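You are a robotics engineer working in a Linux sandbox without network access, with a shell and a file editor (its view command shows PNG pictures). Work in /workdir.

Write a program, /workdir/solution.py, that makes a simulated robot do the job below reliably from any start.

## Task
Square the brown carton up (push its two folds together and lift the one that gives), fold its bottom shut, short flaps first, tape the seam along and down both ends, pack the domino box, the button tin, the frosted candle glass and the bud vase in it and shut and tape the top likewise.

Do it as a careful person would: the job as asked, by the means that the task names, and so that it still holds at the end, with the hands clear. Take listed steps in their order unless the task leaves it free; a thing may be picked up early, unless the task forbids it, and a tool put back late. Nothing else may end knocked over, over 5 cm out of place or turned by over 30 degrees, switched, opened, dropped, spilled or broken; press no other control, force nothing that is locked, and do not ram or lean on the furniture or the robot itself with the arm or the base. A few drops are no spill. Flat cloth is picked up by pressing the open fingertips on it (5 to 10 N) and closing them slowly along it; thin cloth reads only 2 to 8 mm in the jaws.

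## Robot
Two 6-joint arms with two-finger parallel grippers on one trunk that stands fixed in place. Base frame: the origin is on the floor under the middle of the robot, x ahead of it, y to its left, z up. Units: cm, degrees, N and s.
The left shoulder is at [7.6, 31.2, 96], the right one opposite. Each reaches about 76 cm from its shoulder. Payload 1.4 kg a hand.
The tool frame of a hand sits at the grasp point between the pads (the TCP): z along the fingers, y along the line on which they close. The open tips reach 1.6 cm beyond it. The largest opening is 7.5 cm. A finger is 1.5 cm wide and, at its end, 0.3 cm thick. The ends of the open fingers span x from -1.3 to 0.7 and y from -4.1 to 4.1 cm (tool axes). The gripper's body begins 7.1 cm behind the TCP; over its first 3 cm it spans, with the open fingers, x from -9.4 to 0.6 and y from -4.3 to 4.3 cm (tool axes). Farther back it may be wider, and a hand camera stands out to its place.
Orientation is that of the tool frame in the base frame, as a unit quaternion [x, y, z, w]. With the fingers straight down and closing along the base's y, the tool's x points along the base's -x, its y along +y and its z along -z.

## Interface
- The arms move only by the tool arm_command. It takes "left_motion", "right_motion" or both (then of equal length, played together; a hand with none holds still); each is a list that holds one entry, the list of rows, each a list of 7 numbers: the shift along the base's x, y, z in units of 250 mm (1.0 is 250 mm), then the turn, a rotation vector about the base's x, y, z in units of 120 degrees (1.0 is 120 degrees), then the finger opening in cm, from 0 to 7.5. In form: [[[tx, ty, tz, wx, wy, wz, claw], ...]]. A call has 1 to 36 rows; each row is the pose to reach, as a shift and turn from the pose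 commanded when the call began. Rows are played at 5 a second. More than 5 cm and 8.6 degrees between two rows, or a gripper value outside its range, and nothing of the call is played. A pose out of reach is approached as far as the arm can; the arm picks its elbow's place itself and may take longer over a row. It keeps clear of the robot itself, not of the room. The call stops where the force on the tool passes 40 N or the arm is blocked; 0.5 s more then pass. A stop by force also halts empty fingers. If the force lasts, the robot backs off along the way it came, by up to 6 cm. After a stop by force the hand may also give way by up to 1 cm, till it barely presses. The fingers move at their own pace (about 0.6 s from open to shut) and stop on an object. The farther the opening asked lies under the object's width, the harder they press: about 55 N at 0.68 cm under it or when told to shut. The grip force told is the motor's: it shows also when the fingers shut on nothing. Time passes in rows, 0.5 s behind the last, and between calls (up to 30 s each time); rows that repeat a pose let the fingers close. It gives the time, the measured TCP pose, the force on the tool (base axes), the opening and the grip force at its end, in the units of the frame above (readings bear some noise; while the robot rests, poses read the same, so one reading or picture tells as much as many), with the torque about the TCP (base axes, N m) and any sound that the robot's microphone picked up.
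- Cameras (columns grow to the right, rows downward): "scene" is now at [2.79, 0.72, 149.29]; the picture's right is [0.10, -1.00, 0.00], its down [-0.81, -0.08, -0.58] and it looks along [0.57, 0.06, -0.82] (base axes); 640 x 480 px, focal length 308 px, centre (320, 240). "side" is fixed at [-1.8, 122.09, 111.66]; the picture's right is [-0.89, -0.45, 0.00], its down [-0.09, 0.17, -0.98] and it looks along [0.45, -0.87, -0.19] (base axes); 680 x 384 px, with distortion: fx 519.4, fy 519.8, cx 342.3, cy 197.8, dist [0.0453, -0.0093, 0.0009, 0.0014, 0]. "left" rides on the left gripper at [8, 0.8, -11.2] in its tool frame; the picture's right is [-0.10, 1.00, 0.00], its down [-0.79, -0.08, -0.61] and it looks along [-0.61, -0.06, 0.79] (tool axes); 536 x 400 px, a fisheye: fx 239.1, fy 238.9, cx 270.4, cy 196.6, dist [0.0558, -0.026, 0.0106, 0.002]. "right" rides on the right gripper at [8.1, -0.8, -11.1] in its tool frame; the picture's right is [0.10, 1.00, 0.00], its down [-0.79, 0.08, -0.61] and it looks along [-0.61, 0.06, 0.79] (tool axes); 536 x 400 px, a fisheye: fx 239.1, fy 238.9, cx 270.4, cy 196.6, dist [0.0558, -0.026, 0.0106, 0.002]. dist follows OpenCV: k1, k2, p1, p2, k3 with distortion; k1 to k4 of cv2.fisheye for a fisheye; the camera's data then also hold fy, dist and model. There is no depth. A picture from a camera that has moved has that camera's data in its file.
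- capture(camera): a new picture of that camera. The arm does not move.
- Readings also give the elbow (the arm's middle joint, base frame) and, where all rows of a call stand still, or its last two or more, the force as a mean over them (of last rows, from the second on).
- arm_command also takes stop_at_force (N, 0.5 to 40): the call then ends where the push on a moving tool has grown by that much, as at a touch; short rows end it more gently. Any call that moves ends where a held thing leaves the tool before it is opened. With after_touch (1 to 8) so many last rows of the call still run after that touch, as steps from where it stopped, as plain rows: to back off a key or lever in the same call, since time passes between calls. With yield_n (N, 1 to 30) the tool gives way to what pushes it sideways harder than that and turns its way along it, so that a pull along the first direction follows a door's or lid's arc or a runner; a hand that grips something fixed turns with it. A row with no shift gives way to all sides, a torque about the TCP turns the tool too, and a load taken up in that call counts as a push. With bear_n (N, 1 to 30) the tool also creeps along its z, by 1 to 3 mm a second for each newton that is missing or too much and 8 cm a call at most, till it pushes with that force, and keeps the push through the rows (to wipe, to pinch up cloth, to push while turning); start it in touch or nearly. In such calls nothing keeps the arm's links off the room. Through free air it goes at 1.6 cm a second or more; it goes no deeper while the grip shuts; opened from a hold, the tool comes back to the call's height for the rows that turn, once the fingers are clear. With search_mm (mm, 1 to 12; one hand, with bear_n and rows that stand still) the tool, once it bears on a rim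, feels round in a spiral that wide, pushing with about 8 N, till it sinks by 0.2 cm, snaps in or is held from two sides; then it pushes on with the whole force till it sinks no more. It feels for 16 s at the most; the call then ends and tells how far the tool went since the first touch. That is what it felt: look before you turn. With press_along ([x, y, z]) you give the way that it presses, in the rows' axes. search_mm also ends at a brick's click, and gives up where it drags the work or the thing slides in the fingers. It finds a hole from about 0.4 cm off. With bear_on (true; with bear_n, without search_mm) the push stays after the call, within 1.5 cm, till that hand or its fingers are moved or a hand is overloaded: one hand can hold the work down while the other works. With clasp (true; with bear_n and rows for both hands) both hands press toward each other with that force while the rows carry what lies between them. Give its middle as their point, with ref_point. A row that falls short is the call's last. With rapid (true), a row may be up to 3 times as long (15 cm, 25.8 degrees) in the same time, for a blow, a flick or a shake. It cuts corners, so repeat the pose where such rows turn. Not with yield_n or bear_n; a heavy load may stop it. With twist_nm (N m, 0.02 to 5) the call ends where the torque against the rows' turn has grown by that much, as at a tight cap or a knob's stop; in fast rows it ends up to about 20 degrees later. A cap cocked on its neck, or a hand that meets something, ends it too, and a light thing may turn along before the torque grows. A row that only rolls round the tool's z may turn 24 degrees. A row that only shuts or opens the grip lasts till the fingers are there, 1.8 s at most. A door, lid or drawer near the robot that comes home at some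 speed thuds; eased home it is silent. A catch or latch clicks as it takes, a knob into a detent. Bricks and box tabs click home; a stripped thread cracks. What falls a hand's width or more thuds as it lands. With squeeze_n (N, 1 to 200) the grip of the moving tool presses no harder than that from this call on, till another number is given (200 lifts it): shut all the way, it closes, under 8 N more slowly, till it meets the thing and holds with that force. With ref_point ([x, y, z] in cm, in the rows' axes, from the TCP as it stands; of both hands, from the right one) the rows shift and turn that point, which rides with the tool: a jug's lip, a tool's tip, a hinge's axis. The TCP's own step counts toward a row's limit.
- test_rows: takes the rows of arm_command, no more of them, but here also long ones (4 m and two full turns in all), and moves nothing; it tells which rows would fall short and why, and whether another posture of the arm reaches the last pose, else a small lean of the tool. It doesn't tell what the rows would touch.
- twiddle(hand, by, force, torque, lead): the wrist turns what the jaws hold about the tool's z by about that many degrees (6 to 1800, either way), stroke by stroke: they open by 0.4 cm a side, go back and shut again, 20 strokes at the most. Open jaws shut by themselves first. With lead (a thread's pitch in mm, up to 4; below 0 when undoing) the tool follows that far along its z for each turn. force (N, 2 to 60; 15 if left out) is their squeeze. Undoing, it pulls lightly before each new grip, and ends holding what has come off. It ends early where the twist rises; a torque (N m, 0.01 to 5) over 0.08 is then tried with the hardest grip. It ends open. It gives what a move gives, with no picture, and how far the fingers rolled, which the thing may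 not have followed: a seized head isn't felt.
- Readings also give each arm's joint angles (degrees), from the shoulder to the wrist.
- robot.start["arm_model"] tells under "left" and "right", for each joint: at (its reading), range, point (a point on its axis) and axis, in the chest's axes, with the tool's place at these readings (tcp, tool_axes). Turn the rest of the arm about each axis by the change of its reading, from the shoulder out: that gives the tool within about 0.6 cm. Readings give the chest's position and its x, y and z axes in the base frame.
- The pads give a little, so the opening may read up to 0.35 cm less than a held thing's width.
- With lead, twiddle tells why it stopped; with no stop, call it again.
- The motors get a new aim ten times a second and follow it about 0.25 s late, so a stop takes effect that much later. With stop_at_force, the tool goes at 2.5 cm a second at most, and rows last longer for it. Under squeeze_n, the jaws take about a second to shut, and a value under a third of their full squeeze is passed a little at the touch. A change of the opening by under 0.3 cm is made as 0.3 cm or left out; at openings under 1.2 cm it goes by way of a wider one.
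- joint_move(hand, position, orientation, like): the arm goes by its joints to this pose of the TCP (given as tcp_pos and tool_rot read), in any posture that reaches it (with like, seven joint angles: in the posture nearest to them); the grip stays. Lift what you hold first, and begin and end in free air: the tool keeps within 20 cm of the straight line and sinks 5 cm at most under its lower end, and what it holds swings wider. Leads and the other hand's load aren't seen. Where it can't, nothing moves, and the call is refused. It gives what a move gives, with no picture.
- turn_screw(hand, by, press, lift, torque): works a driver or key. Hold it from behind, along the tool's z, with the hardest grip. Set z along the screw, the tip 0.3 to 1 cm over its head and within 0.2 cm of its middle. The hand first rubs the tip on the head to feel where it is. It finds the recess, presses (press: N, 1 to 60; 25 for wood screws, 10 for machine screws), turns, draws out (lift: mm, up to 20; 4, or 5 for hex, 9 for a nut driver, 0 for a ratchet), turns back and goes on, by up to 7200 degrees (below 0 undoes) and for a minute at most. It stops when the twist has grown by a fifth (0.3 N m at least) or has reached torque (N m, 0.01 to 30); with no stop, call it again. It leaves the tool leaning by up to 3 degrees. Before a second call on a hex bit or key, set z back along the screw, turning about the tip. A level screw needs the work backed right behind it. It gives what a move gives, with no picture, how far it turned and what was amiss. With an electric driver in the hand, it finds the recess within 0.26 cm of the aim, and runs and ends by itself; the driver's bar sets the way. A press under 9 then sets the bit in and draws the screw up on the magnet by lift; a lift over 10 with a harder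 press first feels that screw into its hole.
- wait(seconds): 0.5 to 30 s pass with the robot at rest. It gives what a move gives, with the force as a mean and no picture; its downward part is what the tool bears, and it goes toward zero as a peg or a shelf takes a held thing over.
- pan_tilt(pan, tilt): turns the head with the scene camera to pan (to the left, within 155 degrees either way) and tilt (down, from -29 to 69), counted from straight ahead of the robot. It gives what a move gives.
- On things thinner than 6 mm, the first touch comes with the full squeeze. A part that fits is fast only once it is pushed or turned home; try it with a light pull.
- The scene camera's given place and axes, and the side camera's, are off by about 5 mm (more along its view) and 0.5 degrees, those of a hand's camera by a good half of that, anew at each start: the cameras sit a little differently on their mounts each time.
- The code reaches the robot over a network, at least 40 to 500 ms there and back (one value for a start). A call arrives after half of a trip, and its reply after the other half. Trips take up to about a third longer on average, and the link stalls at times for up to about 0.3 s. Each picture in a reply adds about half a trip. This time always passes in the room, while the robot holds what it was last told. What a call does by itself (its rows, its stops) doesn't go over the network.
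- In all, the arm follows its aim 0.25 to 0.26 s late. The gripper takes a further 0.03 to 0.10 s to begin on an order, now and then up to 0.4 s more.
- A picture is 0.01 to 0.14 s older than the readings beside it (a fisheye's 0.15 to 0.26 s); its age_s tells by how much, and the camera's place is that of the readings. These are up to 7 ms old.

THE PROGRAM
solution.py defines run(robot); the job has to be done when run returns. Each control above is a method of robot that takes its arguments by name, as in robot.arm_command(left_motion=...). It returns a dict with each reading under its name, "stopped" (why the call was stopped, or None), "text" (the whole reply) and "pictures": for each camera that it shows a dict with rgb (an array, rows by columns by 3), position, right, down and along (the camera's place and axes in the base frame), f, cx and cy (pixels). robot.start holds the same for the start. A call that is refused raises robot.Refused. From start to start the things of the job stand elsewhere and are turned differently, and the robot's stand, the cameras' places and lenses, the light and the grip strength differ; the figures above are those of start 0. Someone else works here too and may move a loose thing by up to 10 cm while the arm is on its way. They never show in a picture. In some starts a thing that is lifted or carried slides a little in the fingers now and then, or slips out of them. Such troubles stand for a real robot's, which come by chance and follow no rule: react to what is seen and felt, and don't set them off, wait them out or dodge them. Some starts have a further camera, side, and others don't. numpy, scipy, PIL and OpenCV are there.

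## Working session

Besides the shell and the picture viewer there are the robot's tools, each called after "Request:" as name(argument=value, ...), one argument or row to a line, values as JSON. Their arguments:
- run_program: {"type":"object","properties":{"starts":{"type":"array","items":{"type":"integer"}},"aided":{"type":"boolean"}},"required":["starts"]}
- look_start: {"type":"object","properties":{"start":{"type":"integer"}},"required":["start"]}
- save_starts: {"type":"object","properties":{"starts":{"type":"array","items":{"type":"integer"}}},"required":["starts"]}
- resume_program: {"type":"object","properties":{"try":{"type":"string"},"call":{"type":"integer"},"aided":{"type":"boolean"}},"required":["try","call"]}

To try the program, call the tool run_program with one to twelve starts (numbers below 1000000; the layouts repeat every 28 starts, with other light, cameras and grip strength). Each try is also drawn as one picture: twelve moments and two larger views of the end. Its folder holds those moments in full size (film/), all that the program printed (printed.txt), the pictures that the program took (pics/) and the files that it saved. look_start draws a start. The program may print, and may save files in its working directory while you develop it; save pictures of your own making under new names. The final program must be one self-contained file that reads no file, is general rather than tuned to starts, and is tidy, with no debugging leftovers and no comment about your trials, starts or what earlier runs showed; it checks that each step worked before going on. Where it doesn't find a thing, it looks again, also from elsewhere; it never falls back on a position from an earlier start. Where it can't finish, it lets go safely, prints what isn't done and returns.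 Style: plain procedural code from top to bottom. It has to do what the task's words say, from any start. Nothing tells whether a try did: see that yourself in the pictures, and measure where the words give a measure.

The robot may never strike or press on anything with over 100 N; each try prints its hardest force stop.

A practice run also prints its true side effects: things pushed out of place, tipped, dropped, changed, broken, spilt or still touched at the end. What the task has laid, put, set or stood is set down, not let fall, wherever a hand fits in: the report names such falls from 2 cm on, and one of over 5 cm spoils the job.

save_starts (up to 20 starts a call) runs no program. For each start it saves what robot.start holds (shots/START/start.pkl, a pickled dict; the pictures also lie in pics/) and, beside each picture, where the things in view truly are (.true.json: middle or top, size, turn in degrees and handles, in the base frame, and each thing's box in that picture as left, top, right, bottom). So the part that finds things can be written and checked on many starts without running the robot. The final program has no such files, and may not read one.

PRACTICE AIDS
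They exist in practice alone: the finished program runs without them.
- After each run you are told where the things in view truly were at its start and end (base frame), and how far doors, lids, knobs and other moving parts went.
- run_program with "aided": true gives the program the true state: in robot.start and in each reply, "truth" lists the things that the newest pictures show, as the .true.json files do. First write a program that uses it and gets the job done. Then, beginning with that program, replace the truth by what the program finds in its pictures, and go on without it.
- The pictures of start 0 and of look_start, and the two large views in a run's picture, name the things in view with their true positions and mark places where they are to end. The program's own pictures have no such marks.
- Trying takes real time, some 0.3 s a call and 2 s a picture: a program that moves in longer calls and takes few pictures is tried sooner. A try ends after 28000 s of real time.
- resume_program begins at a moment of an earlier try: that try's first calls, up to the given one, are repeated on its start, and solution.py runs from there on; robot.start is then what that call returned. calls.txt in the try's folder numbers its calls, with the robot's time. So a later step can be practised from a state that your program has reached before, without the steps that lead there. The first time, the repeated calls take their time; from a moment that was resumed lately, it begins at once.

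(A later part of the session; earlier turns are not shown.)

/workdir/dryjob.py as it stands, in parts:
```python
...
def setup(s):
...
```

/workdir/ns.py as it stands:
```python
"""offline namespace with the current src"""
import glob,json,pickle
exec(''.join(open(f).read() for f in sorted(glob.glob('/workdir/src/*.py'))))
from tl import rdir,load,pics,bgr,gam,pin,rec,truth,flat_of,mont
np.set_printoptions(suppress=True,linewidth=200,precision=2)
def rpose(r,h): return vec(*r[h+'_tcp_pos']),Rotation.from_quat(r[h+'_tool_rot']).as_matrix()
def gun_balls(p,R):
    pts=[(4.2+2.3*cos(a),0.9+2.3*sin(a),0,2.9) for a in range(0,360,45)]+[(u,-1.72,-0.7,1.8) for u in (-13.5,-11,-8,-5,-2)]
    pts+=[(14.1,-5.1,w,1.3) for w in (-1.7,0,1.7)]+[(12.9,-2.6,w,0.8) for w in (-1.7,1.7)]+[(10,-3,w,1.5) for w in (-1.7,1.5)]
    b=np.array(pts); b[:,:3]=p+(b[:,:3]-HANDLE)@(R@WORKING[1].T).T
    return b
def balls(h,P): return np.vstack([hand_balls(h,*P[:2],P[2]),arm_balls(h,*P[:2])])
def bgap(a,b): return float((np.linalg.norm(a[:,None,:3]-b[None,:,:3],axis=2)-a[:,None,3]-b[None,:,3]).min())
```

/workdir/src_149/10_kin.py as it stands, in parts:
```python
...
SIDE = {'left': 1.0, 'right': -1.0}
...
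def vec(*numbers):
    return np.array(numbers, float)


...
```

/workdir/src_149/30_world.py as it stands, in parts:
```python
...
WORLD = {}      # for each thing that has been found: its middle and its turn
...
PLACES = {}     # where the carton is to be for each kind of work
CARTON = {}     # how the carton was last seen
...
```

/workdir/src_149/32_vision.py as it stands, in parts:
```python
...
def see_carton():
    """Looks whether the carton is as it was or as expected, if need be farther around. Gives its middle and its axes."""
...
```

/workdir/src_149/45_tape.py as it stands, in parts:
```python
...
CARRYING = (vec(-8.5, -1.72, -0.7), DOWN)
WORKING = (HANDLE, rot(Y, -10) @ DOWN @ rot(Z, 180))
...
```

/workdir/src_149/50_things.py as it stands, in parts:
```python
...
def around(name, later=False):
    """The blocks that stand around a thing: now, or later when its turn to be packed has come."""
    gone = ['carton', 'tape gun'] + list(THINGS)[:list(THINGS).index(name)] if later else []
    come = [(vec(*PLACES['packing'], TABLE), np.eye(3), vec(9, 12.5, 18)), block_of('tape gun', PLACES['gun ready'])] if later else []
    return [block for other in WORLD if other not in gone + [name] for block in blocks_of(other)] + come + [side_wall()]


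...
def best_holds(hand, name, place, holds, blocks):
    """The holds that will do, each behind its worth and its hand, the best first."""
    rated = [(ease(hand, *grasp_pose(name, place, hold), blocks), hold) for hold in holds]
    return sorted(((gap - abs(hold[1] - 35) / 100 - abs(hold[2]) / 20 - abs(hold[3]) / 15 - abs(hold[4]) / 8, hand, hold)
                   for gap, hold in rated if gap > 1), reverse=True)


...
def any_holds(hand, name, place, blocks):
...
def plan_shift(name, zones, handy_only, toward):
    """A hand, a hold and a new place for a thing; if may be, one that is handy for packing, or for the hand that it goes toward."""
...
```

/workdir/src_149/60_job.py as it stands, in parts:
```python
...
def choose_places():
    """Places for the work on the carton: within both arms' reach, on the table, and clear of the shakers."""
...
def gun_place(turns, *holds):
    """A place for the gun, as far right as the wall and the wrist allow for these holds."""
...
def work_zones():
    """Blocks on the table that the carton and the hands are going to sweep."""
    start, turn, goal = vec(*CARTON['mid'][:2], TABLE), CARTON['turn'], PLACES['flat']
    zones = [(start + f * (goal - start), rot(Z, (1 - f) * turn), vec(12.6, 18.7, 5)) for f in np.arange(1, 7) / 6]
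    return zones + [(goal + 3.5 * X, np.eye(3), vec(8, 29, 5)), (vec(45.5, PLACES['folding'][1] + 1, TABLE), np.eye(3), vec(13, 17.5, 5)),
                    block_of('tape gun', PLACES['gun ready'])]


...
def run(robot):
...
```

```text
truly, at the start (base frame, cm): domino box middle [53.4, 31.6, 75.7], turned -55.0 degrees; brown carton inside top [45.0, -4.5, 81.8], turned -90.0 degrees; button tin middle [66.3, 23.3, 75.7], turned 60.0 degrees; frosted candle glass middle [68.0, -36.0, 77.2], turned 98.0 degrees; bud vase middle [66.4, -12.7, 77.6], turned -132.0 degrees; tall shaker middle [46.5, 16.0, 78.7], turned -81.0 degrees; brown carton left bottom flap middle [41.0, -1.0, 74.8], turned to 0.0 degrees (shut 90.0, open 0.0); brown carton back bottom flap middle [40.6, -19.5, 75.1], turned to 0.0 degrees (shut 90.0, open 0.0); brown carton front bottom flap middle [40.6, -4.5, 74.2], turned to 0.0 degrees (shut 90.0, open 0.0); brown carton right bottom flap middle [41.0, -23.0, 74.4], turned to -0.0 degrees (shut 90.0, open 0.0); short shaker middle [42.5, 30.0, 76.7], turned -101.0 degrees; brown carton left wall middle [49.5, -1.0, 74.8], turned to 2.0 degrees (shut 90.0, open 0.0); brown carton back wall middle [49.5, -19.5, 75.1], turned to 178.0 degrees (shut 90.0, open 0.0); brown carton right wall middle [49.5, -23.0, 74.4], turned to 2.0 degrees (shut 90.0, open 0.0); brown carton left top flap middle [58.0, -1.0, 74.8], turned to 0.0 degrees (shut 90.0, open 0.0); brown carton front top flap middle [58.4, -4.5, 74.2], turned to 0.0 degrees (shut 90.0, open 0.0)
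truly, at the end (base frame, cm): brown carton middle [46.4, -10.1, 79.2], turned 168.0 degrees; brown carton inside top [48.0, -2.6, 74.8], turned 168.0 degrees; button tin middle [48.7, -5.3, 76.3], turned -9.0 degrees; frosted candle glass middle [39.7, -4.0, 77.9], turned -92.0 degrees; bud vase middle [40.6, 3.7, 78.3], turned -21.0 degrees; short shaker middle [42.5, 30.0, 76.7], turned -101.0 degrees; red tape gun middle [54.3, -50.2, 76.9], turned 5.0 degrees; tall shaker middle [46.4, 16.3, 78.7], turned -82.0 degrees; brown carton front top flap middle [47.2, -6.4, 84.3], turned to 90.3 degrees (shut 90.0, open 0.0)
truly, parts that move: brown carton left bottom flap turns from 90 (shut) to 0 (open) degrees: 0 at the start, 0 to 169.6 on the way, 89.7 at the end; brown carton back bottom flap turns from 90 (shut) to 0 (open) degrees: 0 at the start, -8 to 90.4 on the way, 90 at the end; brown carton front bottom flap turns from 90 (shut) to 0 (open) degrees: 0 at the start, -6.4 to 90.4 on the way, 90 at the end; brown carton right bottom flap turns from 90 (shut) to 0 (open) degrees: -0 at the start, -0 to 161.8 on the way, 89.7 at the end; brown carton left wall turns from 90 (shut) to 0 (open) degrees: 2 at the start, 2 to 127.2 on the way, 88.3 at the end; brown carton back wall turns from 90 (shut) to 0 (open) degrees: 178 at the start, 52.8 to 178 on the way, 91.7 at the end; brown carton right wall turns from 90 (shut) to 0 (open) degrees: 2 at the start, 2 to 127.2 on the way, 88.3 at the end; brown carton left top flap turns from 90 (shut) to 0 (open) degrees: 0 at the start, -5.9 to 137.9 on the way, 90 at the end
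Trouble: stopped in row 1 (left hand): the held thing left the tool; the commanded pose is now the measured one
The carton is packed and taped shut.

start 328: the program ran to its end; ended at 1163 s after 582 calls; force stops 0; side effects: none; picture: runs/150_start328/film.png
truly, at the start (base frame, cm): brown carton middle [48.6, -13.8, 74.2], turned -81.0 degrees; domino box middle [56.6, 27.9, 75.7], turned -8.0 degrees; brown carton inside top [44.2, -14.5, 81.8], turned -81.0 degrees; button tin middle [58.5, 14.8, 75.7], turned -2.0 degrees; frosted candle glass middle [64.7, 5.1, 77.2], turned -133.0 degrees; bud vase middle [69.9, -25.3, 77.6], turned -152.0 degrees; brown carton front bottom flap middle [39.8, -15.2, 74.2], turned to 0.0 degrees (shut 90.0, open 0.0); brown carton left bottom flap middle [39.6, -11.7, 74.8], turned to 0.0 degrees (shut 90.0, open 0.0); brown carton back bottom flap middle [42.2, -30.0, 75.1], turned to 0.0 degrees (shut 90.0, open 0.0); short shaker middle [42.5, 30.0, 76.7], turned -101.0 degrees; brown carton left wall middle [48.0, -10.3, 74.8], turned to 2.0 degrees (shut 90.0, open 0.0); brown carton back wall middle [51.0, -28.6, 75.1], turned to 178.0 degrees (shut 90.0, open 0.0); brown carton left top flap middle [56.4, -9.0, 74.8], turned to 0.0 degrees (shut 90.0, open 0.0); brown carton front top flap middle [57.3, -12.4, 74.2], turned to 0.0 degrees (shut 90.0, open 0.0); brown carton back top flap middle [59.7, -27.2, 75.1], turned to 0.0 degrees (shut 90.0, open 0.0); tall shaker middle [46.5, 16.0, 78.7], turned -81.0 degrees
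truly, at the end (base frame, cm): brown carton middle [35.5, -4.8, 79.2], turned 87.0 degrees; domino box middle [47.0, -7.7, 76.4], turned -90.0 degrees; brown carton inside top [43.2, -5.2, 74.8], turned 87.0 degrees; button tin middle [40.4, -6.2, 76.3], turned -93.0 degrees; frosted candle glass middle [71.2, 0.9, 77.2], turned -133.0 degrees; bud vase middle [48.4, 3.5, 78.4], turned -68.0 degrees; brown carton left top flap middle [42.6, -16.2, 87.7], turned to -1.5 degrees (shut 90.0, open 0.0); short shaker middle [42.5, 30.0, 76.7], turned -101.0 degrees; brown carton left wall middle [42.6, -16.1, 79.2], turned to 87.9 degrees (shut 90.0, open 0.0); red tape gun middle [53.3, -50.6, 76.9], turned 7.0 degrees; brown carton front top flap middle [35.5, -4.8, 88.1], turned to -0.2 degrees (shut 90.0, open 0.0); tall shaker middle [46.3, 16.5, 78.7], turned -82.0 degrees; brown carton right top flap middle [43.8, 6.3, 87.7], turned to -0.7 degrees (shut 90.0, open 0.0); brown carton left bottom flap middle [42.7, -12.3, 74.6], turned to 89.9 degrees (shut 90.0, open 0.0); brown carton back top flap middle [50.8, -5.1, 88.1], turned to 0.8 degrees (shut 90.0, open 0.0)
truly, parts that move: brown carton front bottom flap turns from 90 (shut) to 0 (open) degrees: 0 at the start, -6.3 to 90.4 on the way, 90.2 at the end; brown carton left bottom flap turns from 90 (shut) to 0 (open) degrees: 0 at the start, 0 to 170.8 on the way, 89.9 at the end; brown carton back bottom flap turns from 90 (shut) to 0 (open) degrees: 0 at the start, -7.6 to 90.4 on the way, 90.2 at the end; brown carton left wall turns from 90 (shut) to 0 (open) degrees: 2 at the start, 2 to 127.1 on the way, 87.9 at the end; brown carton back wall turns from 90 (shut) to 0 (open) degrees: 178 at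 the start, 52.9 to 178 on the way, 92.1 at the end; brown carton left top flap turns from 90 (shut) to 0 (open) degrees: 0 at the start, -5.6 to 1.1 on the way, -1.5 at the end; brown carton front top flap turns from 90 (shut) to 0 (open) degrees: 0 at the start, -1.8 to 4.4 on the way, -0.2 at the end; brown carton back top flap turns from 90 (shut) to 0 (open) degrees: 0 at the start, -0.3 to 3.4 on the way, 0.8 at the end
Trouble: the frosted candle glass is not where it was
Trouble: there is no way to take hold of the frosted candle glass
Trouble: there is no way to take hold of the frosted candle glass
Trouble: there is no way to take hold of the frosted candle glass
Trouble: there is no way to take hold of the frosted candle glass
Trouble: there is no way to take hold of the frosted candle glass
Trouble: there is no way to take hold of the frosted candle glass
Trouble: there is no way to take hold of the frosted candle glass
Trouble: there is no way to take hold of the frosted candle glass
Trouble: there is no way to take hold of the frosted candle glass
Trouble: there is no way to take hold of the frosted candle glass
Trouble: there is no way to take hold of the frosted candle glass
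Not done: packing the frosted candle glass, folding the short top flaps, folding the long top flaps, taping the top

start 329: the program ran to its end; ended at 1345 s after 721 calls; force stops 0; side effects: none; picture: runs/150_start329/film.png
truly, at the start (base frame, cm): domino box middle [38.8, 24.7, 75.7], turned 98.0 degrees; brown carton inside top [30.1, 5.0, 81.8], turned -84.0 degrees; button tin middle [56.6, -3.7, 75.7], turned 161.0 degrees; frosted candle glass middle [59.2, -23.2, 77.2], turned 133.0 degrees; bud vase middle [29.1, -25.7, 77.6], turned -125.0 degrees; brown carton back bottom flap middle [27.3, -10.4, 75.1], turned to 0.0 degrees (shut 90.0, open 0.0); brown carton back wall middle [36.1, -9.5, 75.1], turned to 178.0 degrees (shut 90.0, open 0.0); brown carton back top flap middle [44.9, -8.5, 75.1], turned to 0.0 degrees (shut 90.0, open 0.0); brown carton left bottom flap middle [25.7, 8.0, 74.8], turned to 0.0 degrees (shut 90.0, open 0.0); tall shaker middle [31.5, 26.0, 78.7], turned -81.0 degrees; brown carton left wall middle [34.1, 8.9, 74.8], turned to 2.0 degrees (shut 90.0, open 0.0); brown carton front bottom flap middle [25.7, 4.5, 74.2], turned to 0.0 degrees (shut 90.0, open 0.0); brown carton left top flap middle [42.6, 9.9, 74.8], turned to 0.0 degrees (shut 90.0, open 0.0); brown carton front top flap middle [43.3, 6.4, 74.2], turned to 0.0 degrees (shut 90.0, open 0.0); red tape gun middle [39.9, -40.8, 76.9], turned 6.0 degrees; short shaker middle [27.5, 40.0, 76.7], turned -101.0 degrees
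truly, at the end (base frame, cm): brown carton middle [42.1, -6.1, 79.2], turned 167.0 degrees; brown carton inside top [43.8, 1.4, 74.8], turned 167.0 degrees; button tin middle [44.5, -1.9, 76.3], turned 167.0 degrees; frosted candle glass middle [35.3, 0.3, 77.9], turned -142.0 degrees; bud vase middle [36.4, 8.3, 78.3], turned -80.0 degrees; short shaker middle [27.5, 40.0, 76.7], turned -101.0 degrees; red tape gun middle [39.9, -40.9, 76.9], turned 6.0 degrees; tall shaker middle [31.5, 26.0, 78.7], turned -81.0 degrees; brown carton back top flap middle [44.4, 5.2, 84.3], turned to 90.3 degrees (shut 90.0, open 0.0); brown carton right top flap middle [36.5, 3.2, 83.9], turned to 90.0 degrees (shut 90.0, open 0.0); brown carton back wall middle [45.2, 9.0, 79.2], turned to 91.4 degrees (shut 90.0, open 0.0)
truly, parts that move: brown carton back bottom flap turns from 90 (shut) to 0 (open) degrees: 0 at the start, -8.1 to 90.4 on the way, 90 at the end; brown carton back wall turns from 90 (shut) to 0 (open) degrees: 178 at the start, 52.5 to 178 on the way, 91.4 at the end; brown carton back top flap turns from 90 (shut) to 0 (open) degrees: 0 at the start, -0.8 to 90.3 on the way, 90.3 at the end; brown carton left bottom flap turns from 90 (shut) to 0 (open) degrees: 0 at the start, 0 to 166.9 on the way, 89.7 at the end; brown carton left wall turns from 90 (shut) to 0 (open) degrees: 2 at the start, 2 to 127.5 on the way, 88.6 at the end; brown carton front bottom flap turns from 90 (shut) to 0 (open) degrees: 0 at the start, -5.8 to 90.3 on the way, 90 at the end; brown carton left top flap turns from 90 (shut) to 0 (open) degrees: 0 at the start, -6.4 to 138.6 on the way, 90 at the end; brown carton front top flap turns from 90 (shut) to 0 (open) degrees: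 0 at the start, -7.5 to 90.3 on the way, 90.3 at the end
Trouble: the button tin is not where it was
The carton is packed and taped shut.

start 330: the program ran to its end; ended at 1249 s after 688 calls; force stops 0; side effects: none; picture: runs/150_start330/film.png
truly, at the start (base frame, cm): brown carton middle [37.5, -3.4, 74.2], turned -114.0 degrees; domino box middle [54.4, 31.1, 75.7], turned -58.0 degrees; brown carton inside top [33.4, -1.6, 81.8], turned -114.0 degrees; button tin middle [54.2, 14.6, 75.7], turned -144.0 degrees; frosted candle glass middle [55.0, -20.2, 77.2], turned -23.0 degrees; bud vase middle [46.9, -23.5, 77.6], turned 163.0 degrees; tall shaker middle [31.5, 26.0, 78.7], turned -81.0 degrees; brown carton left bottom flap middle [31.1, 3.3, 74.8], turned to 0.0 degrees (shut 90.0, open 0.0); brown carton front bottom flap middle [29.3, 0.2, 74.2], turned to 0.0 degrees (shut 90.0, open 0.0); brown carton left wall middle [38.9, -0.2, 74.8], turned to 2.0 degrees (shut 90.0, open 0.0); red tape gun middle [39.9, -40.8, 76.9], turned 6.0 degrees; brown carton left top flap middle [46.7, -3.6, 74.8], turned to 0.0 degrees (shut 90.0, open 0.0); brown carton front top flap middle [45.6, -7.0, 74.2], turned to 0.0 degrees (shut 90.0, open 0.0); brown carton back bottom flap middle [23.3, -13.5, 75.1], turned to 0.0 degrees (shut 90.0, open 0.0); brown carton right top flap middle [37.8, -23.7, 74.4], turned to -0.0 degrees (shut 90.0, open 0.0); brown carton right wall middle [30.0, -20.3, 74.4], turned to 2.0 degrees (shut 90.0, open 0.0)
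truly, at the end (base frame, cm): brown carton middle [40.7, -5.9, 79.2], turned 166.0 degrees; domino box middle [45.8, 5.0, 76.3], turned -14.0 degrees; brown carton inside top [42.6, 1.5, 74.8], turned 166.0 degrees; button tin middle [43.0, -1.5, 76.3], turned 172.0 degrees; frosted candle glass middle [34.4, 0.7, 77.9], turned -17.0 degrees; bud vase middle [35.3, 8.2, 78.3], turned -124.0 degrees; short shaker middle [27.5, 40.0, 76.7], turned -101.0 degrees; tall shaker middle [31.5, 26.0, 78.7], turned -81.0 degrees; red tape gun middle [40.3, -40.8, 76.9], turned 6.0 degrees; brown carton back top flap middle [43.2, 5.4, 84.3], turned to 90.3 degrees (shut 90.0, open 0.0); brown carton back wall middle [44.1, 9.1, 79.2], turned to 91.4 degrees (shut 90.0, open 0.0); brown carton right top flap middle [35.3, 3.4, 83.9], turned to 90.0 degrees (shut 90.0, open 0.0)
truly, parts that move: brown carton left bottom flap turns from 90 (shut) to 0 (open) degrees: 0 at the start, 0 to 170.8 on the way, 89.7 at the end; brown carton front bottom flap turns from 90 (shut) to 0 (open) degrees: 0 at the start, -6.8 to 90.3 on the way, 90 at the end; brown carton left wall turns from 90 (shut) to 0 (open) degrees: 2 at the start, 2 to 123.8 on the way, 88.6 at the end; brown carton left top flap turns from 90 (shut) to 0 (open) degrees: 0 at the start, -5.7 to 138.5 on the way, 90 at the end; brown carton front top flap turns from 90 (shut) to 0 (open) degrees: 0 at the start, -7 to 90.3 on the way, 90.3 at the end; brown carton back bottom flap turns from 90 (shut) to 0 (open) degrees: 0 at the start, -7.4 to 90.4 on the way, 90 at the end; brown carton right top flap turns from 90 (shut) to 0 (open) degrees: -0 at the start, -1 to 112.7 on the way, 90 at the end; brown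 carton right wall turns from 90 (shut) to 0 (open) degrees: 2 at the start, 2 to 88.7 on the way, 88.6 at the end
The carton is packed and taped shut.

start 331: the program ran to its end; ended at 1387 s after 672 calls; force stops 0; side effects: none; picture: runs/150_start331/film.png
truly, at the start (base frame, cm): brown carton middle [38.4, -2.7, 74.2], turned -112.0 degrees; domino box middle [54.3, 48.5, 75.7], turned -58.0 degrees; brown carton inside top [34.3, -1.0, 81.8], turned -112.0 degrees; button tin middle [59.3, 9.0, 75.7], turned -89.0 degrees; frosted candle glass middle [61.7, -22.0, 77.2], turned 114.0 degrees; bud vase middle [52.8, -26.7, 77.6], turned 152.0 degrees; tall shaker middle [31.5, 26.0, 78.7], turned -81.0 degrees; brown carton back wall middle [32.8, -16.6, 75.1], turned to 178.0 degrees (shut 90.0, open 0.0); brown carton back bottom flap middle [24.6, -13.3, 75.1], turned to 0.0 degrees (shut 90.0, open 0.0); brown carton left bottom flap middle [31.8, 3.7, 74.8], turned to 0.0 degrees (shut 90.0, open 0.0); brown carton right bottom flap middle [23.6, -16.7, 74.4], turned to -0.0 degrees (shut 90.0, open 0.0); brown carton front bottom flap middle [30.2, 0.6, 74.2], turned to 0.0 degrees (shut 90.0, open 0.0); brown carton back top flap middle [41.0, -19.9, 75.1], turned to 0.0 degrees (shut 90.0, open 0.0); brown carton left wall middle [39.7, 0.6, 74.8], turned to 2.0 degrees (shut 90.0, open 0.0); brown carton front top flap middle [46.6, -6.0, 74.2], turned to 0.0 degrees (shut 90.0, open 0.0); brown carton left top flap middle [47.6, -2.6, 74.8], turned to 0.0 degrees (shut 90.0, open 0.0)
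truly, at the end (base frame, cm): brown carton middle [40.5, -5.6, 79.2], turned 167.0 degrees; domino box middle [45.2, 5.6, 76.3], turned -16.0 degrees; brown carton inside top [42.3, 1.9, 74.8], turned 167.0 degrees; button tin middle [43.1, -1.3, 76.3], turned -13.0 degrees; frosted candle glass middle [33.7, 0.6, 77.9], turned -144.0 degrees; bud vase middle [34.7, 8.1, 78.3], turned -128.0 degrees; short shaker middle [27.5, 40.0, 76.7], turned -101.0 degrees; tall shaker middle [31.5, 26.0, 78.7], turned -81.0 degrees; red tape gun middle [40.4, -40.9, 76.9], turned 5.0 degrees; brown carton back top flap middle [42.8, 5.8, 84.3], turned to 90.3 degrees (shut 90.0, open 0.0); brown carton back wall middle [43.6, 9.5, 79.2], turned to 91.5 degrees (shut 90.0, open 0.0); brown carton right top flap middle [34.9, 3.7, 83.9], turned to 90.0 degrees (shut 90.0, open 0.0)
truly, parts that move: brown carton back wall turns from 90 (shut) to 0 (open) degrees: 178 at the start, 53.6 to 178 on the way, 91.5 at the end; brown carton back bottom flap turns from 90 (shut) to 0 (open) degrees: 0 at the start, -7.1 to 90.4 on the way, 90 at the end; brown carton left bottom flap turns from 90 (shut) to 0 (open) degrees: 0 at the start, 0 to 170.5 on the way, 89.7 at the end; brown carton right bottom flap turns from 90 (shut) to 0 (open) degrees: -0 at the start, -0 to 165.7 on the way, 89.7 at the end; brown carton front bottom flap turns from 90 (shut) to 0 (open) degrees: 0 at the start, -6.3 to 90.6 on the way, 90 at the end; brown carton back top flap turns from 90 (shut) to 0 (open) degrees: 0 at the start, -0.9 to 90.3 on the way, 90.3 at the end; brown carton left wall turns from 90 (shut) to 0 (open) degrees: 2 at the start, 2 to 126.4 on the way, 88.5 at the end; brown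 carton front top flap turns from 90 (shut) to 0 (open) degrees: 0 at the start, -10.2 to 90.3 on the way, 90.3 at the end
Trouble: the domino box is not where it was
The carton is packed and taped shut.

start 332: the program ran to its end; ended at 1445 s after 766 calls; force stops 0; side effects: none; picture: runs/150_start332/film.png
truly, at the start (base frame, cm): brown carton middle [40.6, -2.0, 74.2], turned -92.0 degrees; domino box middle [59.4, 44.1, 75.7], turned 19.0 degrees; brown carton inside top [36.1, -1.8, 81.8], turned -92.0 degrees; button tin middle [53.4, 25.0, 75.7], turned -127.0 degrees; frosted candle glass middle [56.3, -10.8, 77.2], turned 169.0 degrees; bud vase middle [64.1, -27.6, 77.6], turned 114.0 degrees; tall shaker middle [31.5, 26.0, 78.7], turned -81.0 degrees; red tape gun middle [39.9, -40.8, 76.9], turned 6.0 degrees; brown carton left bottom flap middle [32.2, 1.9, 74.8], turned to 0.0 degrees (shut 90.0, open 0.0); brown carton left wall middle [40.7, 1.6, 74.8], turned to 2.0 degrees (shut 90.0, open 0.0); short shaker middle [27.5, 40.0, 76.7], turned -101.0 degrees; brown carton front bottom flap middle [31.7, -1.6, 74.2], turned to 0.0 degrees (shut 90.0, open 0.0); brown carton left top flap middle [49.2, 1.3, 74.8], turned to 0.0 degrees (shut 90.0, open 0.0); brown carton right bottom flap middle [31.5, -20.1, 74.4], turned to -0.0 degrees (shut 90.0, open 0.0); brown carton front top flap middle [49.5, -2.3, 74.2], turned to 0.0 degrees (shut 90.0, open 0.0); brown carton back bottom flap middle [31.2, -16.6, 75.1], turned to 0.0 degrees (shut 90.0, open 0.0)
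truly, at the end (base frame, cm): brown carton middle [40.6, -5.1, 79.2], turned 167.0 degrees; domino box middle [45.0, 6.1, 76.3], turned -16.0 degrees; brown carton inside top [42.4, 2.4, 74.8], turned 167.0 degrees; button tin middle [43.2, -0.9, 76.3], turned 168.0 degrees; frosted candle glass middle [34.1, 1.4, 77.9], turned -143.0 degrees; bud vase middle [35.0, 9.0, 78.3], turned -128.0 degrees; short shaker middle [27.5, 40.0, 76.7], turned -101.0 degrees; tall shaker middle [31.5, 26.0, 78.7], turned -81.0 degrees; red tape gun middle [39.9, -40.6, 76.9], turned 6.0 degrees; brown carton back top flap middle [42.9, 6.2, 84.3], turned to 90.3 degrees (shut 90.0, open 0.0); brown carton back wall middle [43.8, 10.0, 79.2], turned to 91.5 degrees (shut 90.0, open 0.0); brown carton right top flap middle [35.0, 4.2, 83.9], turned to 90.0 degrees (shut 90.0, open 0.0)
truly, parts that move: brown carton left bottom flap turns from 90 (shut) to 0 (open) degrees: 0 at the start, 0 to 170.8 on the way, 89.7 at the end; brown carton left wall turns from 90 (shut) to 0 (open) degrees: 2 at the start, 2 to 125.5 on the way, 88.5 at the end; brown carton front bottom flap turns from 90 (shut) to 0 (open) degrees: 0 at the start, -6.8 to 90.3 on the way, 90 at the end; brown carton left top flap turns from 90 (shut) to 0 (open) degrees: 0 at the start, -5.5 to 138 on the way, 90 at the end; brown carton right bottom flap turns from 90 (shut) to 0 (open) degrees: -0 at the start, -0 to 161.3 on the way, 89.7 at the end; brown carton front top flap turns from 90 (shut) to 0 (open) degrees: 0 at the start, -16.9 to 90.3 on the way, 90.3 at the end; brown carton back bottom flap turns from 90 (shut) to 0 (open) degrees: 0 at the start, -7.3 to 90.4 on the way, 90 at the end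; brown carton back wall turns from 90 (shut) to 0 (open) degrees: 178 at the start, 54.5 to 178 on the way, 91.5 at the end
The carton is packed and taped shut.

start 333: the program ran to its end; ended at 1180 s after 682 calls; force stops 0; side effects: none; picture: runs/150_start333/film.png
truly, at the start (base frame, cm): brown carton middle [50.1, -3.2, 74.2], turned -80.0 degrees; domino box middle [65.6, 23.6, 75.7], turned 105.0 degrees; brown carton inside top [45.7, -4.0, 81.8], turned -80.0 degrees; button tin middle [52.6, 40.2, 75.7], turned 147.0 degrees; frosted candle glass middle [63.8, -30.5, 77.2], turned -110.0 degrees; bud vase middle [41.0, -33.1, 77.6], turned 114.0 degrees; short shaker middle [42.5, 35.0, 76.7], turned -101.0 degrees; brown carton back bottom flap middle [43.9, -19.5, 75.1], turned to 0.0 degrees (shut 90.0, open 0.0); brown carton front bottom flap middle [41.3, -4.7, 74.2], turned to 0.0 degrees (shut 90.0, open 0.0); brown carton left bottom flap middle [41.1, -1.2, 74.8], turned to 0.0 degrees (shut 90.0, open 0.0); brown carton back wall middle [52.6, -18.0, 75.1], turned to 178.0 degrees (shut 90.0, open 0.0); brown carton left wall middle [49.5, 0.3, 74.8], turned to 2.0 degrees (shut 90.0, open 0.0); tall shaker middle [46.5, 21.0, 78.7], turned -81.0 degrees; brown carton back top flap middle [61.4, -16.5, 75.1], turned to 0.0 degrees (shut 90.0, open 0.0); brown carton front top flap middle [58.8, -1.7, 74.2], turned to 0.0 degrees (shut 90.0, open 0.0); brown carton left top flap middle [57.8, 1.7, 74.8], turned to 0.0 degrees (shut 90.0, open 0.0)
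truly, at the end (base frame, cm): brown carton middle [43.3, -5.6, 79.2], turned 167.0 degrees; domino box middle [48.1, 4.9, 76.3], turned 167.0 degrees; brown carton inside top [45.0, 1.8, 74.8], turned 167.0 degrees; button tin middle [45.7, -1.8, 76.3], turned 171.0 degrees; frosted candle glass middle [36.2, 0.2, 77.9], turned 117.0 degrees; bud vase middle [37.4, 7.9, 78.3], turned 112.0 degrees; short shaker middle [42.5, 35.0, 76.7], turned -101.0 degrees; tall shaker middle [46.5, 21.0, 78.7], turned -81.0 degrees; red tape gun middle [54.7, -45.3, 76.9], turned 7.0 degrees; brown carton right top flap middle [37.7, 3.6, 83.9], turned to 90.0 degrees (shut 90.0, open 0.0); brown carton back top flap middle [45.5, 5.7, 84.3], turned to 90.3 degrees (shut 90.0, open 0.0); brown carton back wall middle [46.4, 9.4, 79.2], turned to 91.4 degrees (shut 90.0, open 0.0)
truly, parts that move: brown carton back bottom flap turns from 90 (shut) to 0 (open) degrees: 0 at the start, -4.8 to 90.3 on the way, 90 at the end; brown carton front bottom flap turns from 90 (shut) to 0 (open) degrees: 0 at the start, -7.6 to 90.3 on the way, 90 at the end; brown carton left bottom flap turns from 90 (shut) to 0 (open) degrees: 0 at the start, 0 to 170 on the way, 89.7 at the end; brown carton back wall turns from 90 (shut) to 0 (open) degrees: 178 at the start, 51.6 to 178 on the way, 91.4 at the end; brown carton left wall turns from 90 (shut) to 0 (open) degrees: 2 at the start, 2 to 128.4 on the way, 88.6 at the end; brown carton back top flap turns from 90 (shut) to 0 (open) degrees: 0 at the start, -0.2 to 90.3 on the way, 90.3 at the end; brown carton front top flap turns from 90 (shut) to 0 (open) degrees: 0 at the start, -18.3 to 90.3 on the way, 90.3 at the end; brown carton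 left top flap turns from 90 (shut) to 0 (open) degrees: 0 at the start, -5.5 to 138.6 on the way, 90 at the end
The carton is packed and taped shut.

start 334: the program ran to its end; ended at 1225 s after 672 calls; force stops 0; side effects: none; picture: runs/150_start334/film.png
truly, at the start (base frame, cm): domino box middle [60.6, 24.4, 75.7], turned 113.0 degrees; brown carton inside top [35.5, 2.1, 81.8], turned -73.0 degrees; button tin middle [66.3, 4.5, 75.7], turned 160.0 degrees; frosted candle glass middle [43.1, -25.7, 77.2], turned 138.0 degrees; bud vase middle [65.0, -12.4, 77.6], turned -91.0 degrees; brown carton back bottom flap middle [35.7, -13.5, 75.1], turned to 0.0 degrees (shut 90.0, open 0.0); brown carton back wall middle [44.2, -10.9, 75.1], turned to 178.0 degrees (shut 90.0, open 0.0); brown carton front bottom flap middle [31.2, 0.8, 74.2], turned to 0.0 degrees (shut 90.0, open 0.0); brown carton left bottom flap middle [30.6, 4.3, 74.8], turned to 0.0 degrees (shut 90.0, open 0.0); brown carton left wall middle [38.7, 6.8, 74.8], turned to 2.0 degrees (shut 90.0, open 0.0); brown carton back top flap middle [52.7, -8.2, 75.1], turned to 0.0 degrees (shut 90.0, open 0.0); tall shaker middle [41.5, 26.0, 78.7], turned -81.0 degrees; brown carton front top flap middle [48.2, 6.1, 74.2], turned to 0.0 degrees (shut 90.0, open 0.0); brown carton left top flap middle [46.8, 9.3, 74.8], turned to 0.0 degrees (shut 90.0, open 0.0); red tape gun middle [49.9, -40.8, 76.9], turned 6.0 degrees; short shaker middle [37.5, 40.0, 76.7], turned -101.0 degrees
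truly, at the end (base frame, cm): brown carton middle [42.0, -5.4, 79.2], turned 168.0 degrees; domino box middle [46.6, 5.6, 76.3], turned 167.0 degrees; brown carton inside top [43.7, 2.1, 74.8], turned 168.0 degrees; button tin middle [44.8, -1.3, 76.3], turned 167.0 degrees; frosted candle glass middle [35.3, 0.9, 77.9], turned 1.0 degrees; bud vase middle [36.1, 8.2, 78.3], turned 20.0 degrees; short shaker middle [37.5, 40.0, 76.7], turned -101.0 degrees; tall shaker middle [41.5, 26.0, 78.7], turned -81.0 degrees; red tape gun middle [50.8, -41.0, 76.9], turned 7.0 degrees; brown carton back top flap middle [44.2, 6.0, 84.3], turned to 90.3 degrees (shut 90.0, open 0.0); brown carton right top flap middle [36.3, 3.8, 83.9], turned to 90.0 degrees (shut 90.0, open 0.0); brown carton back wall middle [45.0, 9.7, 79.2], turned to 91.4 degrees (shut 90.0, open 0.0)
truly, parts that move: brown carton back bottom flap turns from 90 (shut) to 0 (open) degrees: 0 at the start, -5.6 to 90.3 on the way, 90 at the end; brown carton back wall turns from 90 (shut) to 0 (open) degrees: 178 at the start, 54.2 to 178 on the way, 91.4 at the end; brown carton front bottom flap turns from 90 (shut) to 0 (open) degrees: 0 at the start, -5.9 to 90.3 on the way, 90 at the end; brown carton left bottom flap turns from 90 (shut) to 0 (open) degrees: 0 at the start, 0 to 169.7 on the way, 89.7 at the end; brown carton left wall turns from 90 (shut) to 0 (open) degrees: 2 at the start, 2 to 125.8 on the way, 88.6 at the end; brown carton back top flap turns from 90 (shut) to 0 (open) degrees: 0 at the start, -1.2 to 90.3 on the way, 90.3 at the end; brown carton front top flap turns from 90 (shut) to 0 (open) degrees: 0 at the start, -16.3 to 90.3 on the way, 90.3 at the end; brown carton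 left top flap turns from 90 (shut) to 0 (open) degrees: 0 at the start, -5.7 to 137.7 on the way, 90 at the end
The carton is packed and taped shut.

start 335: the program ran to its end; ended at 1442 s after 736 calls; force stops 0; side effects: none; picture: runs/150_start335/film.png
truly, at the start (base frame, cm): brown carton middle [44.4, 3.3, 74.2], turned -58.0 degrees; domino box middle [73.3, 36.3, 75.7], turned 21.0 degrees; brown carton inside top [40.6, 1.0, 81.8], turned -58.0 degrees; button tin middle [66.5, 18.6, 75.7], turned 119.0 degrees; frosted candle glass middle [69.2, -3.7, 77.2], turned 108.0 degrees; bud vase middle [57.2, -27.2, 77.6], turned -42.0 degrees; short shaker middle [37.5, 40.0, 76.7], turned -101.0 degrees; tall shaker middle [41.5, 26.0, 78.7], turned -81.0 degrees; red tape gun middle [49.9, -40.8, 76.9], turned 6.0 degrees; brown carton right bottom flap middle [46.9, -16.9, 74.4], turned to -0.0 degrees (shut 90.0, open 0.0); brown carton back bottom flap middle [44.7, -14.1, 75.1], turned to 0.0 degrees (shut 90.0, open 0.0)
truly, at the end (base frame, cm): brown carton middle [40.6, -5.2, 79.2], turned 167.0 degrees; domino box middle [45.1, 6.0, 76.3], turned -15.0 degrees; brown carton inside top [42.4, 2.3, 74.8], turned 167.0 degrees; button tin middle [43.5, -1.3, 76.3], turned 170.0 degrees; frosted candle glass middle [34.2, 1.2, 77.9], turned -122.0 degrees; bud vase middle [34.9, 9.3, 78.3], turned 119.0 degrees; short shaker middle [37.5, 40.0, 76.7], turned -101.0 degrees; tall shaker middle [41.5, 26.0, 78.7], turned -81.0 degrees; red tape gun middle [49.4, -40.4, 76.9], turned 5.0 degrees; brown carton right top flap middle [35.1, 4.1, 83.9], turned to 90.0 degrees (shut 90.0, open 0.0); brown carton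 back top flap middle [43.0, 6.2, 84.3], turned to 90.3 degrees (shut 90.0, open 0.0); brown carton back wall middle [43.8, 9.9, 79.2], turned to 91.3 degrees (shut 90.0, open 0.0)
truly, parts that move: brown carton right bottom flap turns from 90 (shut) to 0 (open) degrees: -0 at the start, -0 to 159.3 on the way, 89.7 at the end; brown carton back bottom flap turns from 90 (shut) to 0 (open) degrees: 0 at the start, -8.5 to 90.4 on the way, 90 at the end; brown carton left top flap turns from 90 (shut) to 0 (open) degrees: 0 at the start, -5.6 to 137.2 on the way, 90 at the end; brown carton left wall turns from 90 (shut) to 0 (open) degrees: 2 at the start, 2 to 126.5 on the way, 88.7 at the end; brown carton front top flap turns from 90 (shut) to 0 (open) degrees: 0 at the start, -20.9 to 90.3 on the way, 90.3 at the end; brown carton left bottom flap turns from 90 (shut) to 0 (open) degrees: 0 at the start, 0 to 170 on the way, 89.7 at the end; brown carton front bottom flap turns from 90 (shut) to 0 (open) degrees: 0 at the start, -6.5 to 90.3 on the way, 90 at the end; brown carton back top flap turns from 90 (shut) to 0 (open) degrees: 0 at the start, -0.9 to 90.3 on the way, 90.3 at the end
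Trouble: the bud vase is not where it was
Trouble: stopped in row 5 (left hand): the held thing left the tool; the commanded pose is now the measured one
The carton is packed and taped shut.
```

```bash
cd /workdir; export OMP_NUM_THREADS=1; cat mc1.txt | cut -c1-220; pgrep -f mc.py; cat > t50.py <<'EOF'
exec(open('/workdir/mc.py').read().split("\nif __name__=='__main__':")[0])
setup(20); choose_places()
PLACES.update({'gun aside': gun_place([5], CARRYING), 'gun ready': gun_place(range(10, 60, 2), CARRYING, WORKING)})
CARTON.update(mid=PLACES['flat'],turn=0); see_carton(); WORLD['tape gun']=PLACES['gun aside']
WORLD['button tin']=(vec(58,40),10)
for n in ('frosted candle glass','bud vase'):
  old=WORLD[n]
  for x in (69,70,71.2,72,73,74,75,76):
    WORLD[n]=(vec(x,0.9),0)
    _print(n[:5],x,[len(any_holds(h,n,WORLD[n],around(n))) for h in SIDE],[len(any_holds(h,n,WORLD[n],around(n,True))) for h in SIDE],
      [ (len(b),b and b[0][2]) for b in [best_holds('left',n,WORLD[n],itertools.product(range(-45,1,5),(52,55,58,61,64,67,70,75),[0,-0.8],[0],[0]),around(n))]],
      x<72 and (plan_shift(n,work_zones(),True,None),plan_shift(n,work_zones(),False,None)))
  del WORLD[n]
EOF
./py t50.py; sed -n 1,400p runs/150_start328/calls.txt | awk '$4=="capture"{printf "%s:%s ",$1,$2}' | cut -c300-900; ls runs/150_start328/pics | grep png | sed -n 24,75p | tr '\n' ' '
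```

```text
9997
9999
10000
frost 69 [9, 1] [1, 0] [(80, (-10, 55, 0, 0, 0))] (('right', (30, 55, 0, 0, 0), (array([ 67., -42.]), np.float64(-41.12918928961119))), ('right', (30, 55, 0, 0, 0), (array([ 67., -42.]), np.float64(-41.12918928961119))))
frost 70 [5, 0] [1, 0] [(62, (-10, 58, 0, 0, 0))] (('left', (-15, 58, 0, 0, 0), (array([39., 18.]), np.float64(45.4914770123316))), ('left', (-15, 58, 0, 0, 0), (array([39., 18.]), np.float64(45.4914770123316))))
frost 71.2 [2, 0] [0, 0] [(40, (-15, 58, -0.8, 0, 0))] (('left', (-15, 61, 0, 0, 0), (array([39., 18.]), np.float64(45.4914770123316))), ('left', (-15, 61, 0, 0, 0), (array([39., 18.]), np.float64(45.4914770123316))))
frost 72 [0, 0] [0, 0] [(22, (-15, 61, -0.8, 0, 0))] False
frost 73 [0, 0] [0, 0] [(6, (-15, 64, -0.8, 0, 0))] False
frost 74 [0, 0] [0, 0] [(0, [])] False
frost 75 [0, 0] [0, 0] [(0, [])] False
frost 76 [0, 0] [0, 0] [(0, [])] False
bud v 69 [10, 7] [4, 1] [(117, (-15, 55, 0, 0, 0))] (('right', (30, 58, 0, 0, 0), (array([ 67., -18.]), np.float64(-18.870810710388813))), ('right', (30, 58, 0, 0, 0), (array([ 67., -18.]), np.float64(-18.870810710388813))))
bud v 70 [6, 4] [2, 0] [(98, (-15, 58, 0, 0, 0))] (('right', (30, 61, 0, 0, 0), (array([ 67., -42.]), np.float64(-41.12918928961119))), ('right', (30, 61, 0, 0, 0), (array([ 67., -42.]), np.float64(-41.12918928961119))))
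bud v 71.2 [2, 0] [0, 0] [(75, (-15, 61, 0, 0, 0))] (('left', (-15, 61, 0, 0, 0), (array([39., 18.]), np.float64(45.4914770123316))), ('left', (-15, 61, 0, 0, 0), (array([39., 18.]), np.float64(45.4914770123316))))
bud v 72 [0, 0] [0, 0] [(58, (-15, 64, 0, 0, 0))] False
bud v 73 [0, 0] [0, 0] [(37, (-15, 64, -0.8, 0, 0))] False
bud v 74 [0, 0] [0, 0] [(17, (-25, 67, -0.8, 0, 0))] False
bud v 75 [0, 0] [0, 0] [(2, (-25, 70, -0.8, 0, 0))] False
bud v 76 [0, 0] [0, 0] [(0, [])] False
6:242.6 127:243.6 130:252.6 133:255.9 137:261.8 141:268.0 151:285.3 152:286.4 153:287.7 157:300.0 159:302.1 162:311.0 163:312.7 164:313.4 165:314.3 166:315.0 177:344.9 216:439.4 217:442.0 232:469.9 241:494.8 242:496.2 250:518.4 267:549.2 285:581.6 286:582.6 287:583.4 290:589.7 293:593.1 304:613.7 305:614.5 308:623.8 311:627.0 316:636.0 323:660.4 378:780.7 379:781.9 383:791.5 387:800.8 394:819.3 
079_scene.png 080_scene.png 081_scene.png 084_right.png 089_right.png 105_scene.png 106_scene.png 107_scene.png 111_left.png 114_left.png 118_left.png 124_left.png 136_scene.png 137_scene.png 138_scene.png 152_scene.png 153_scene.png 154_scene.png 157_left.png 160_left.png 165_left.png 169_left.png 180_scene.png 181_scene.png 182_scene.png 186_left.png 188_left.png 192_scene.png 193_scene.png 194_scene.png 195_scene.png 196_scene.png 208_scene.png 251_scene.png 252_scene.png 268_scene.png 277_scene.png 278_scene.png 286_scene.png 304_scene.png 323_scene.png 324_scene.png 325_scene.png 328_right.png 331_right.png 342_scene.png 343_scene.png 346_right.png 349_right.png 354_scene.png 361_scene.png 419_scene.png 
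```

```bash
cd /workdir; export OMP_NUM_THREADS=1; cat > t51.py <<'EOF'
from ev import *
import glob,re,os
for f in sorted(glob.glob('runs/1[1-4]*_start*/log.txt')):
    t=open(f,errors='ignore').read(); m=re.search(r'the ([a-z ]+) is not where it was',t)
    if not m or 'gun' in m.group(1): continue
    n=m.group(1); run=f.split('/')[1]
    k=int(re.findall(r'#(\d+) ',t[:m.start()])[-1])
    try: R=rec(run)
    except Exception: continue
    P=[(e['n'],e['state']['WORLD'].get(n)) for e in R if 'state' in e and n in e['state'].get('WORLD',{})]
    a=[p for i,p in P if i<=k-3]; b=[p for i,p in P if i>=k+7]
    if a and b:
        a,b=a[-1],b[0]; r=lambda q:min(np.hypot(q[0]-6,q[1]-30),np.hypot(q[0]-6,q[1]+30))
        if np.linalg.norm(a[0][:2]-b[0][:2])>2: ns._o=getattr(ns,'_o',[])+['%s %s (%.0f,%.0f)>(%.0f,%.0f) r%.0f>%.0f'%(run[9:],n[:3],*a[0][:2],*b[0][:2],r(a[0]),r(b[0]))]
import sys; sys.stdout.write('; '.join(ns._o)+'\n')
EOF
./py t51.py; cat mc1.txt; ps -o etime,cmd -p 9997
```

```text
15 fro (57,-4)>(58,-12) r58>55; 16 fro (49,-28)>(55,-31) r43>49; 20 but (58,34)>(53,29) r52>47; 21 bud (29,-26)>(24,-35) r23>19; 25 bud (41,-33)>(41,-42) r35>37; 49 bud (29,-25)>(28,-32) r23>23; 54 fro (43,-26)>(38,-33) r37>33; 61 dom (61,30)>(58,21) r55>53; 73 fro (58,-26)>(54,-19) r52>50; 75 but (39,40)>(46,42) r34>42; 103 fro (68,-36)>(70,-28) r62>64; 104 but (57,40)>(54,33) r52>48; 76 dom (58,29)>(51,28) r52>45; 95 but (61,30)>(59,24) r55>53; 144 fro (53,-10)>(57,-14) r51>54; 147 dom (59,30)>(55,21) r53>50; 149 but (67,9)>(65,-0) r65>66; 234 fro (62,-32)>(70,-38) r56>64; 262 fro (61,-32)>(58,-41) r55>53; 63 fro (43,-37)>(48,-36) r38>43; 223 bud (57,-28)>(52,-31) r51>46; 214 dom (64,22)>(67,29) r59>61; 251 bud (57,-27)>(49,-27) r51>43; 279 bud (56,-27)>(50,-34) r51>44; 224 fro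 (43,-31)>(41,-40) r37>36; 226 dom (59,44)>(52,43) r55>47; 227 bud (51,-26)>(44,-30) r45>38; 229 dom (60,24)>(59,32) r54>53; 231 but (69,4)>(67,4) r69>67; 233 but (57,46)>(51,48) r54>49
    ELAPSED CMD
```

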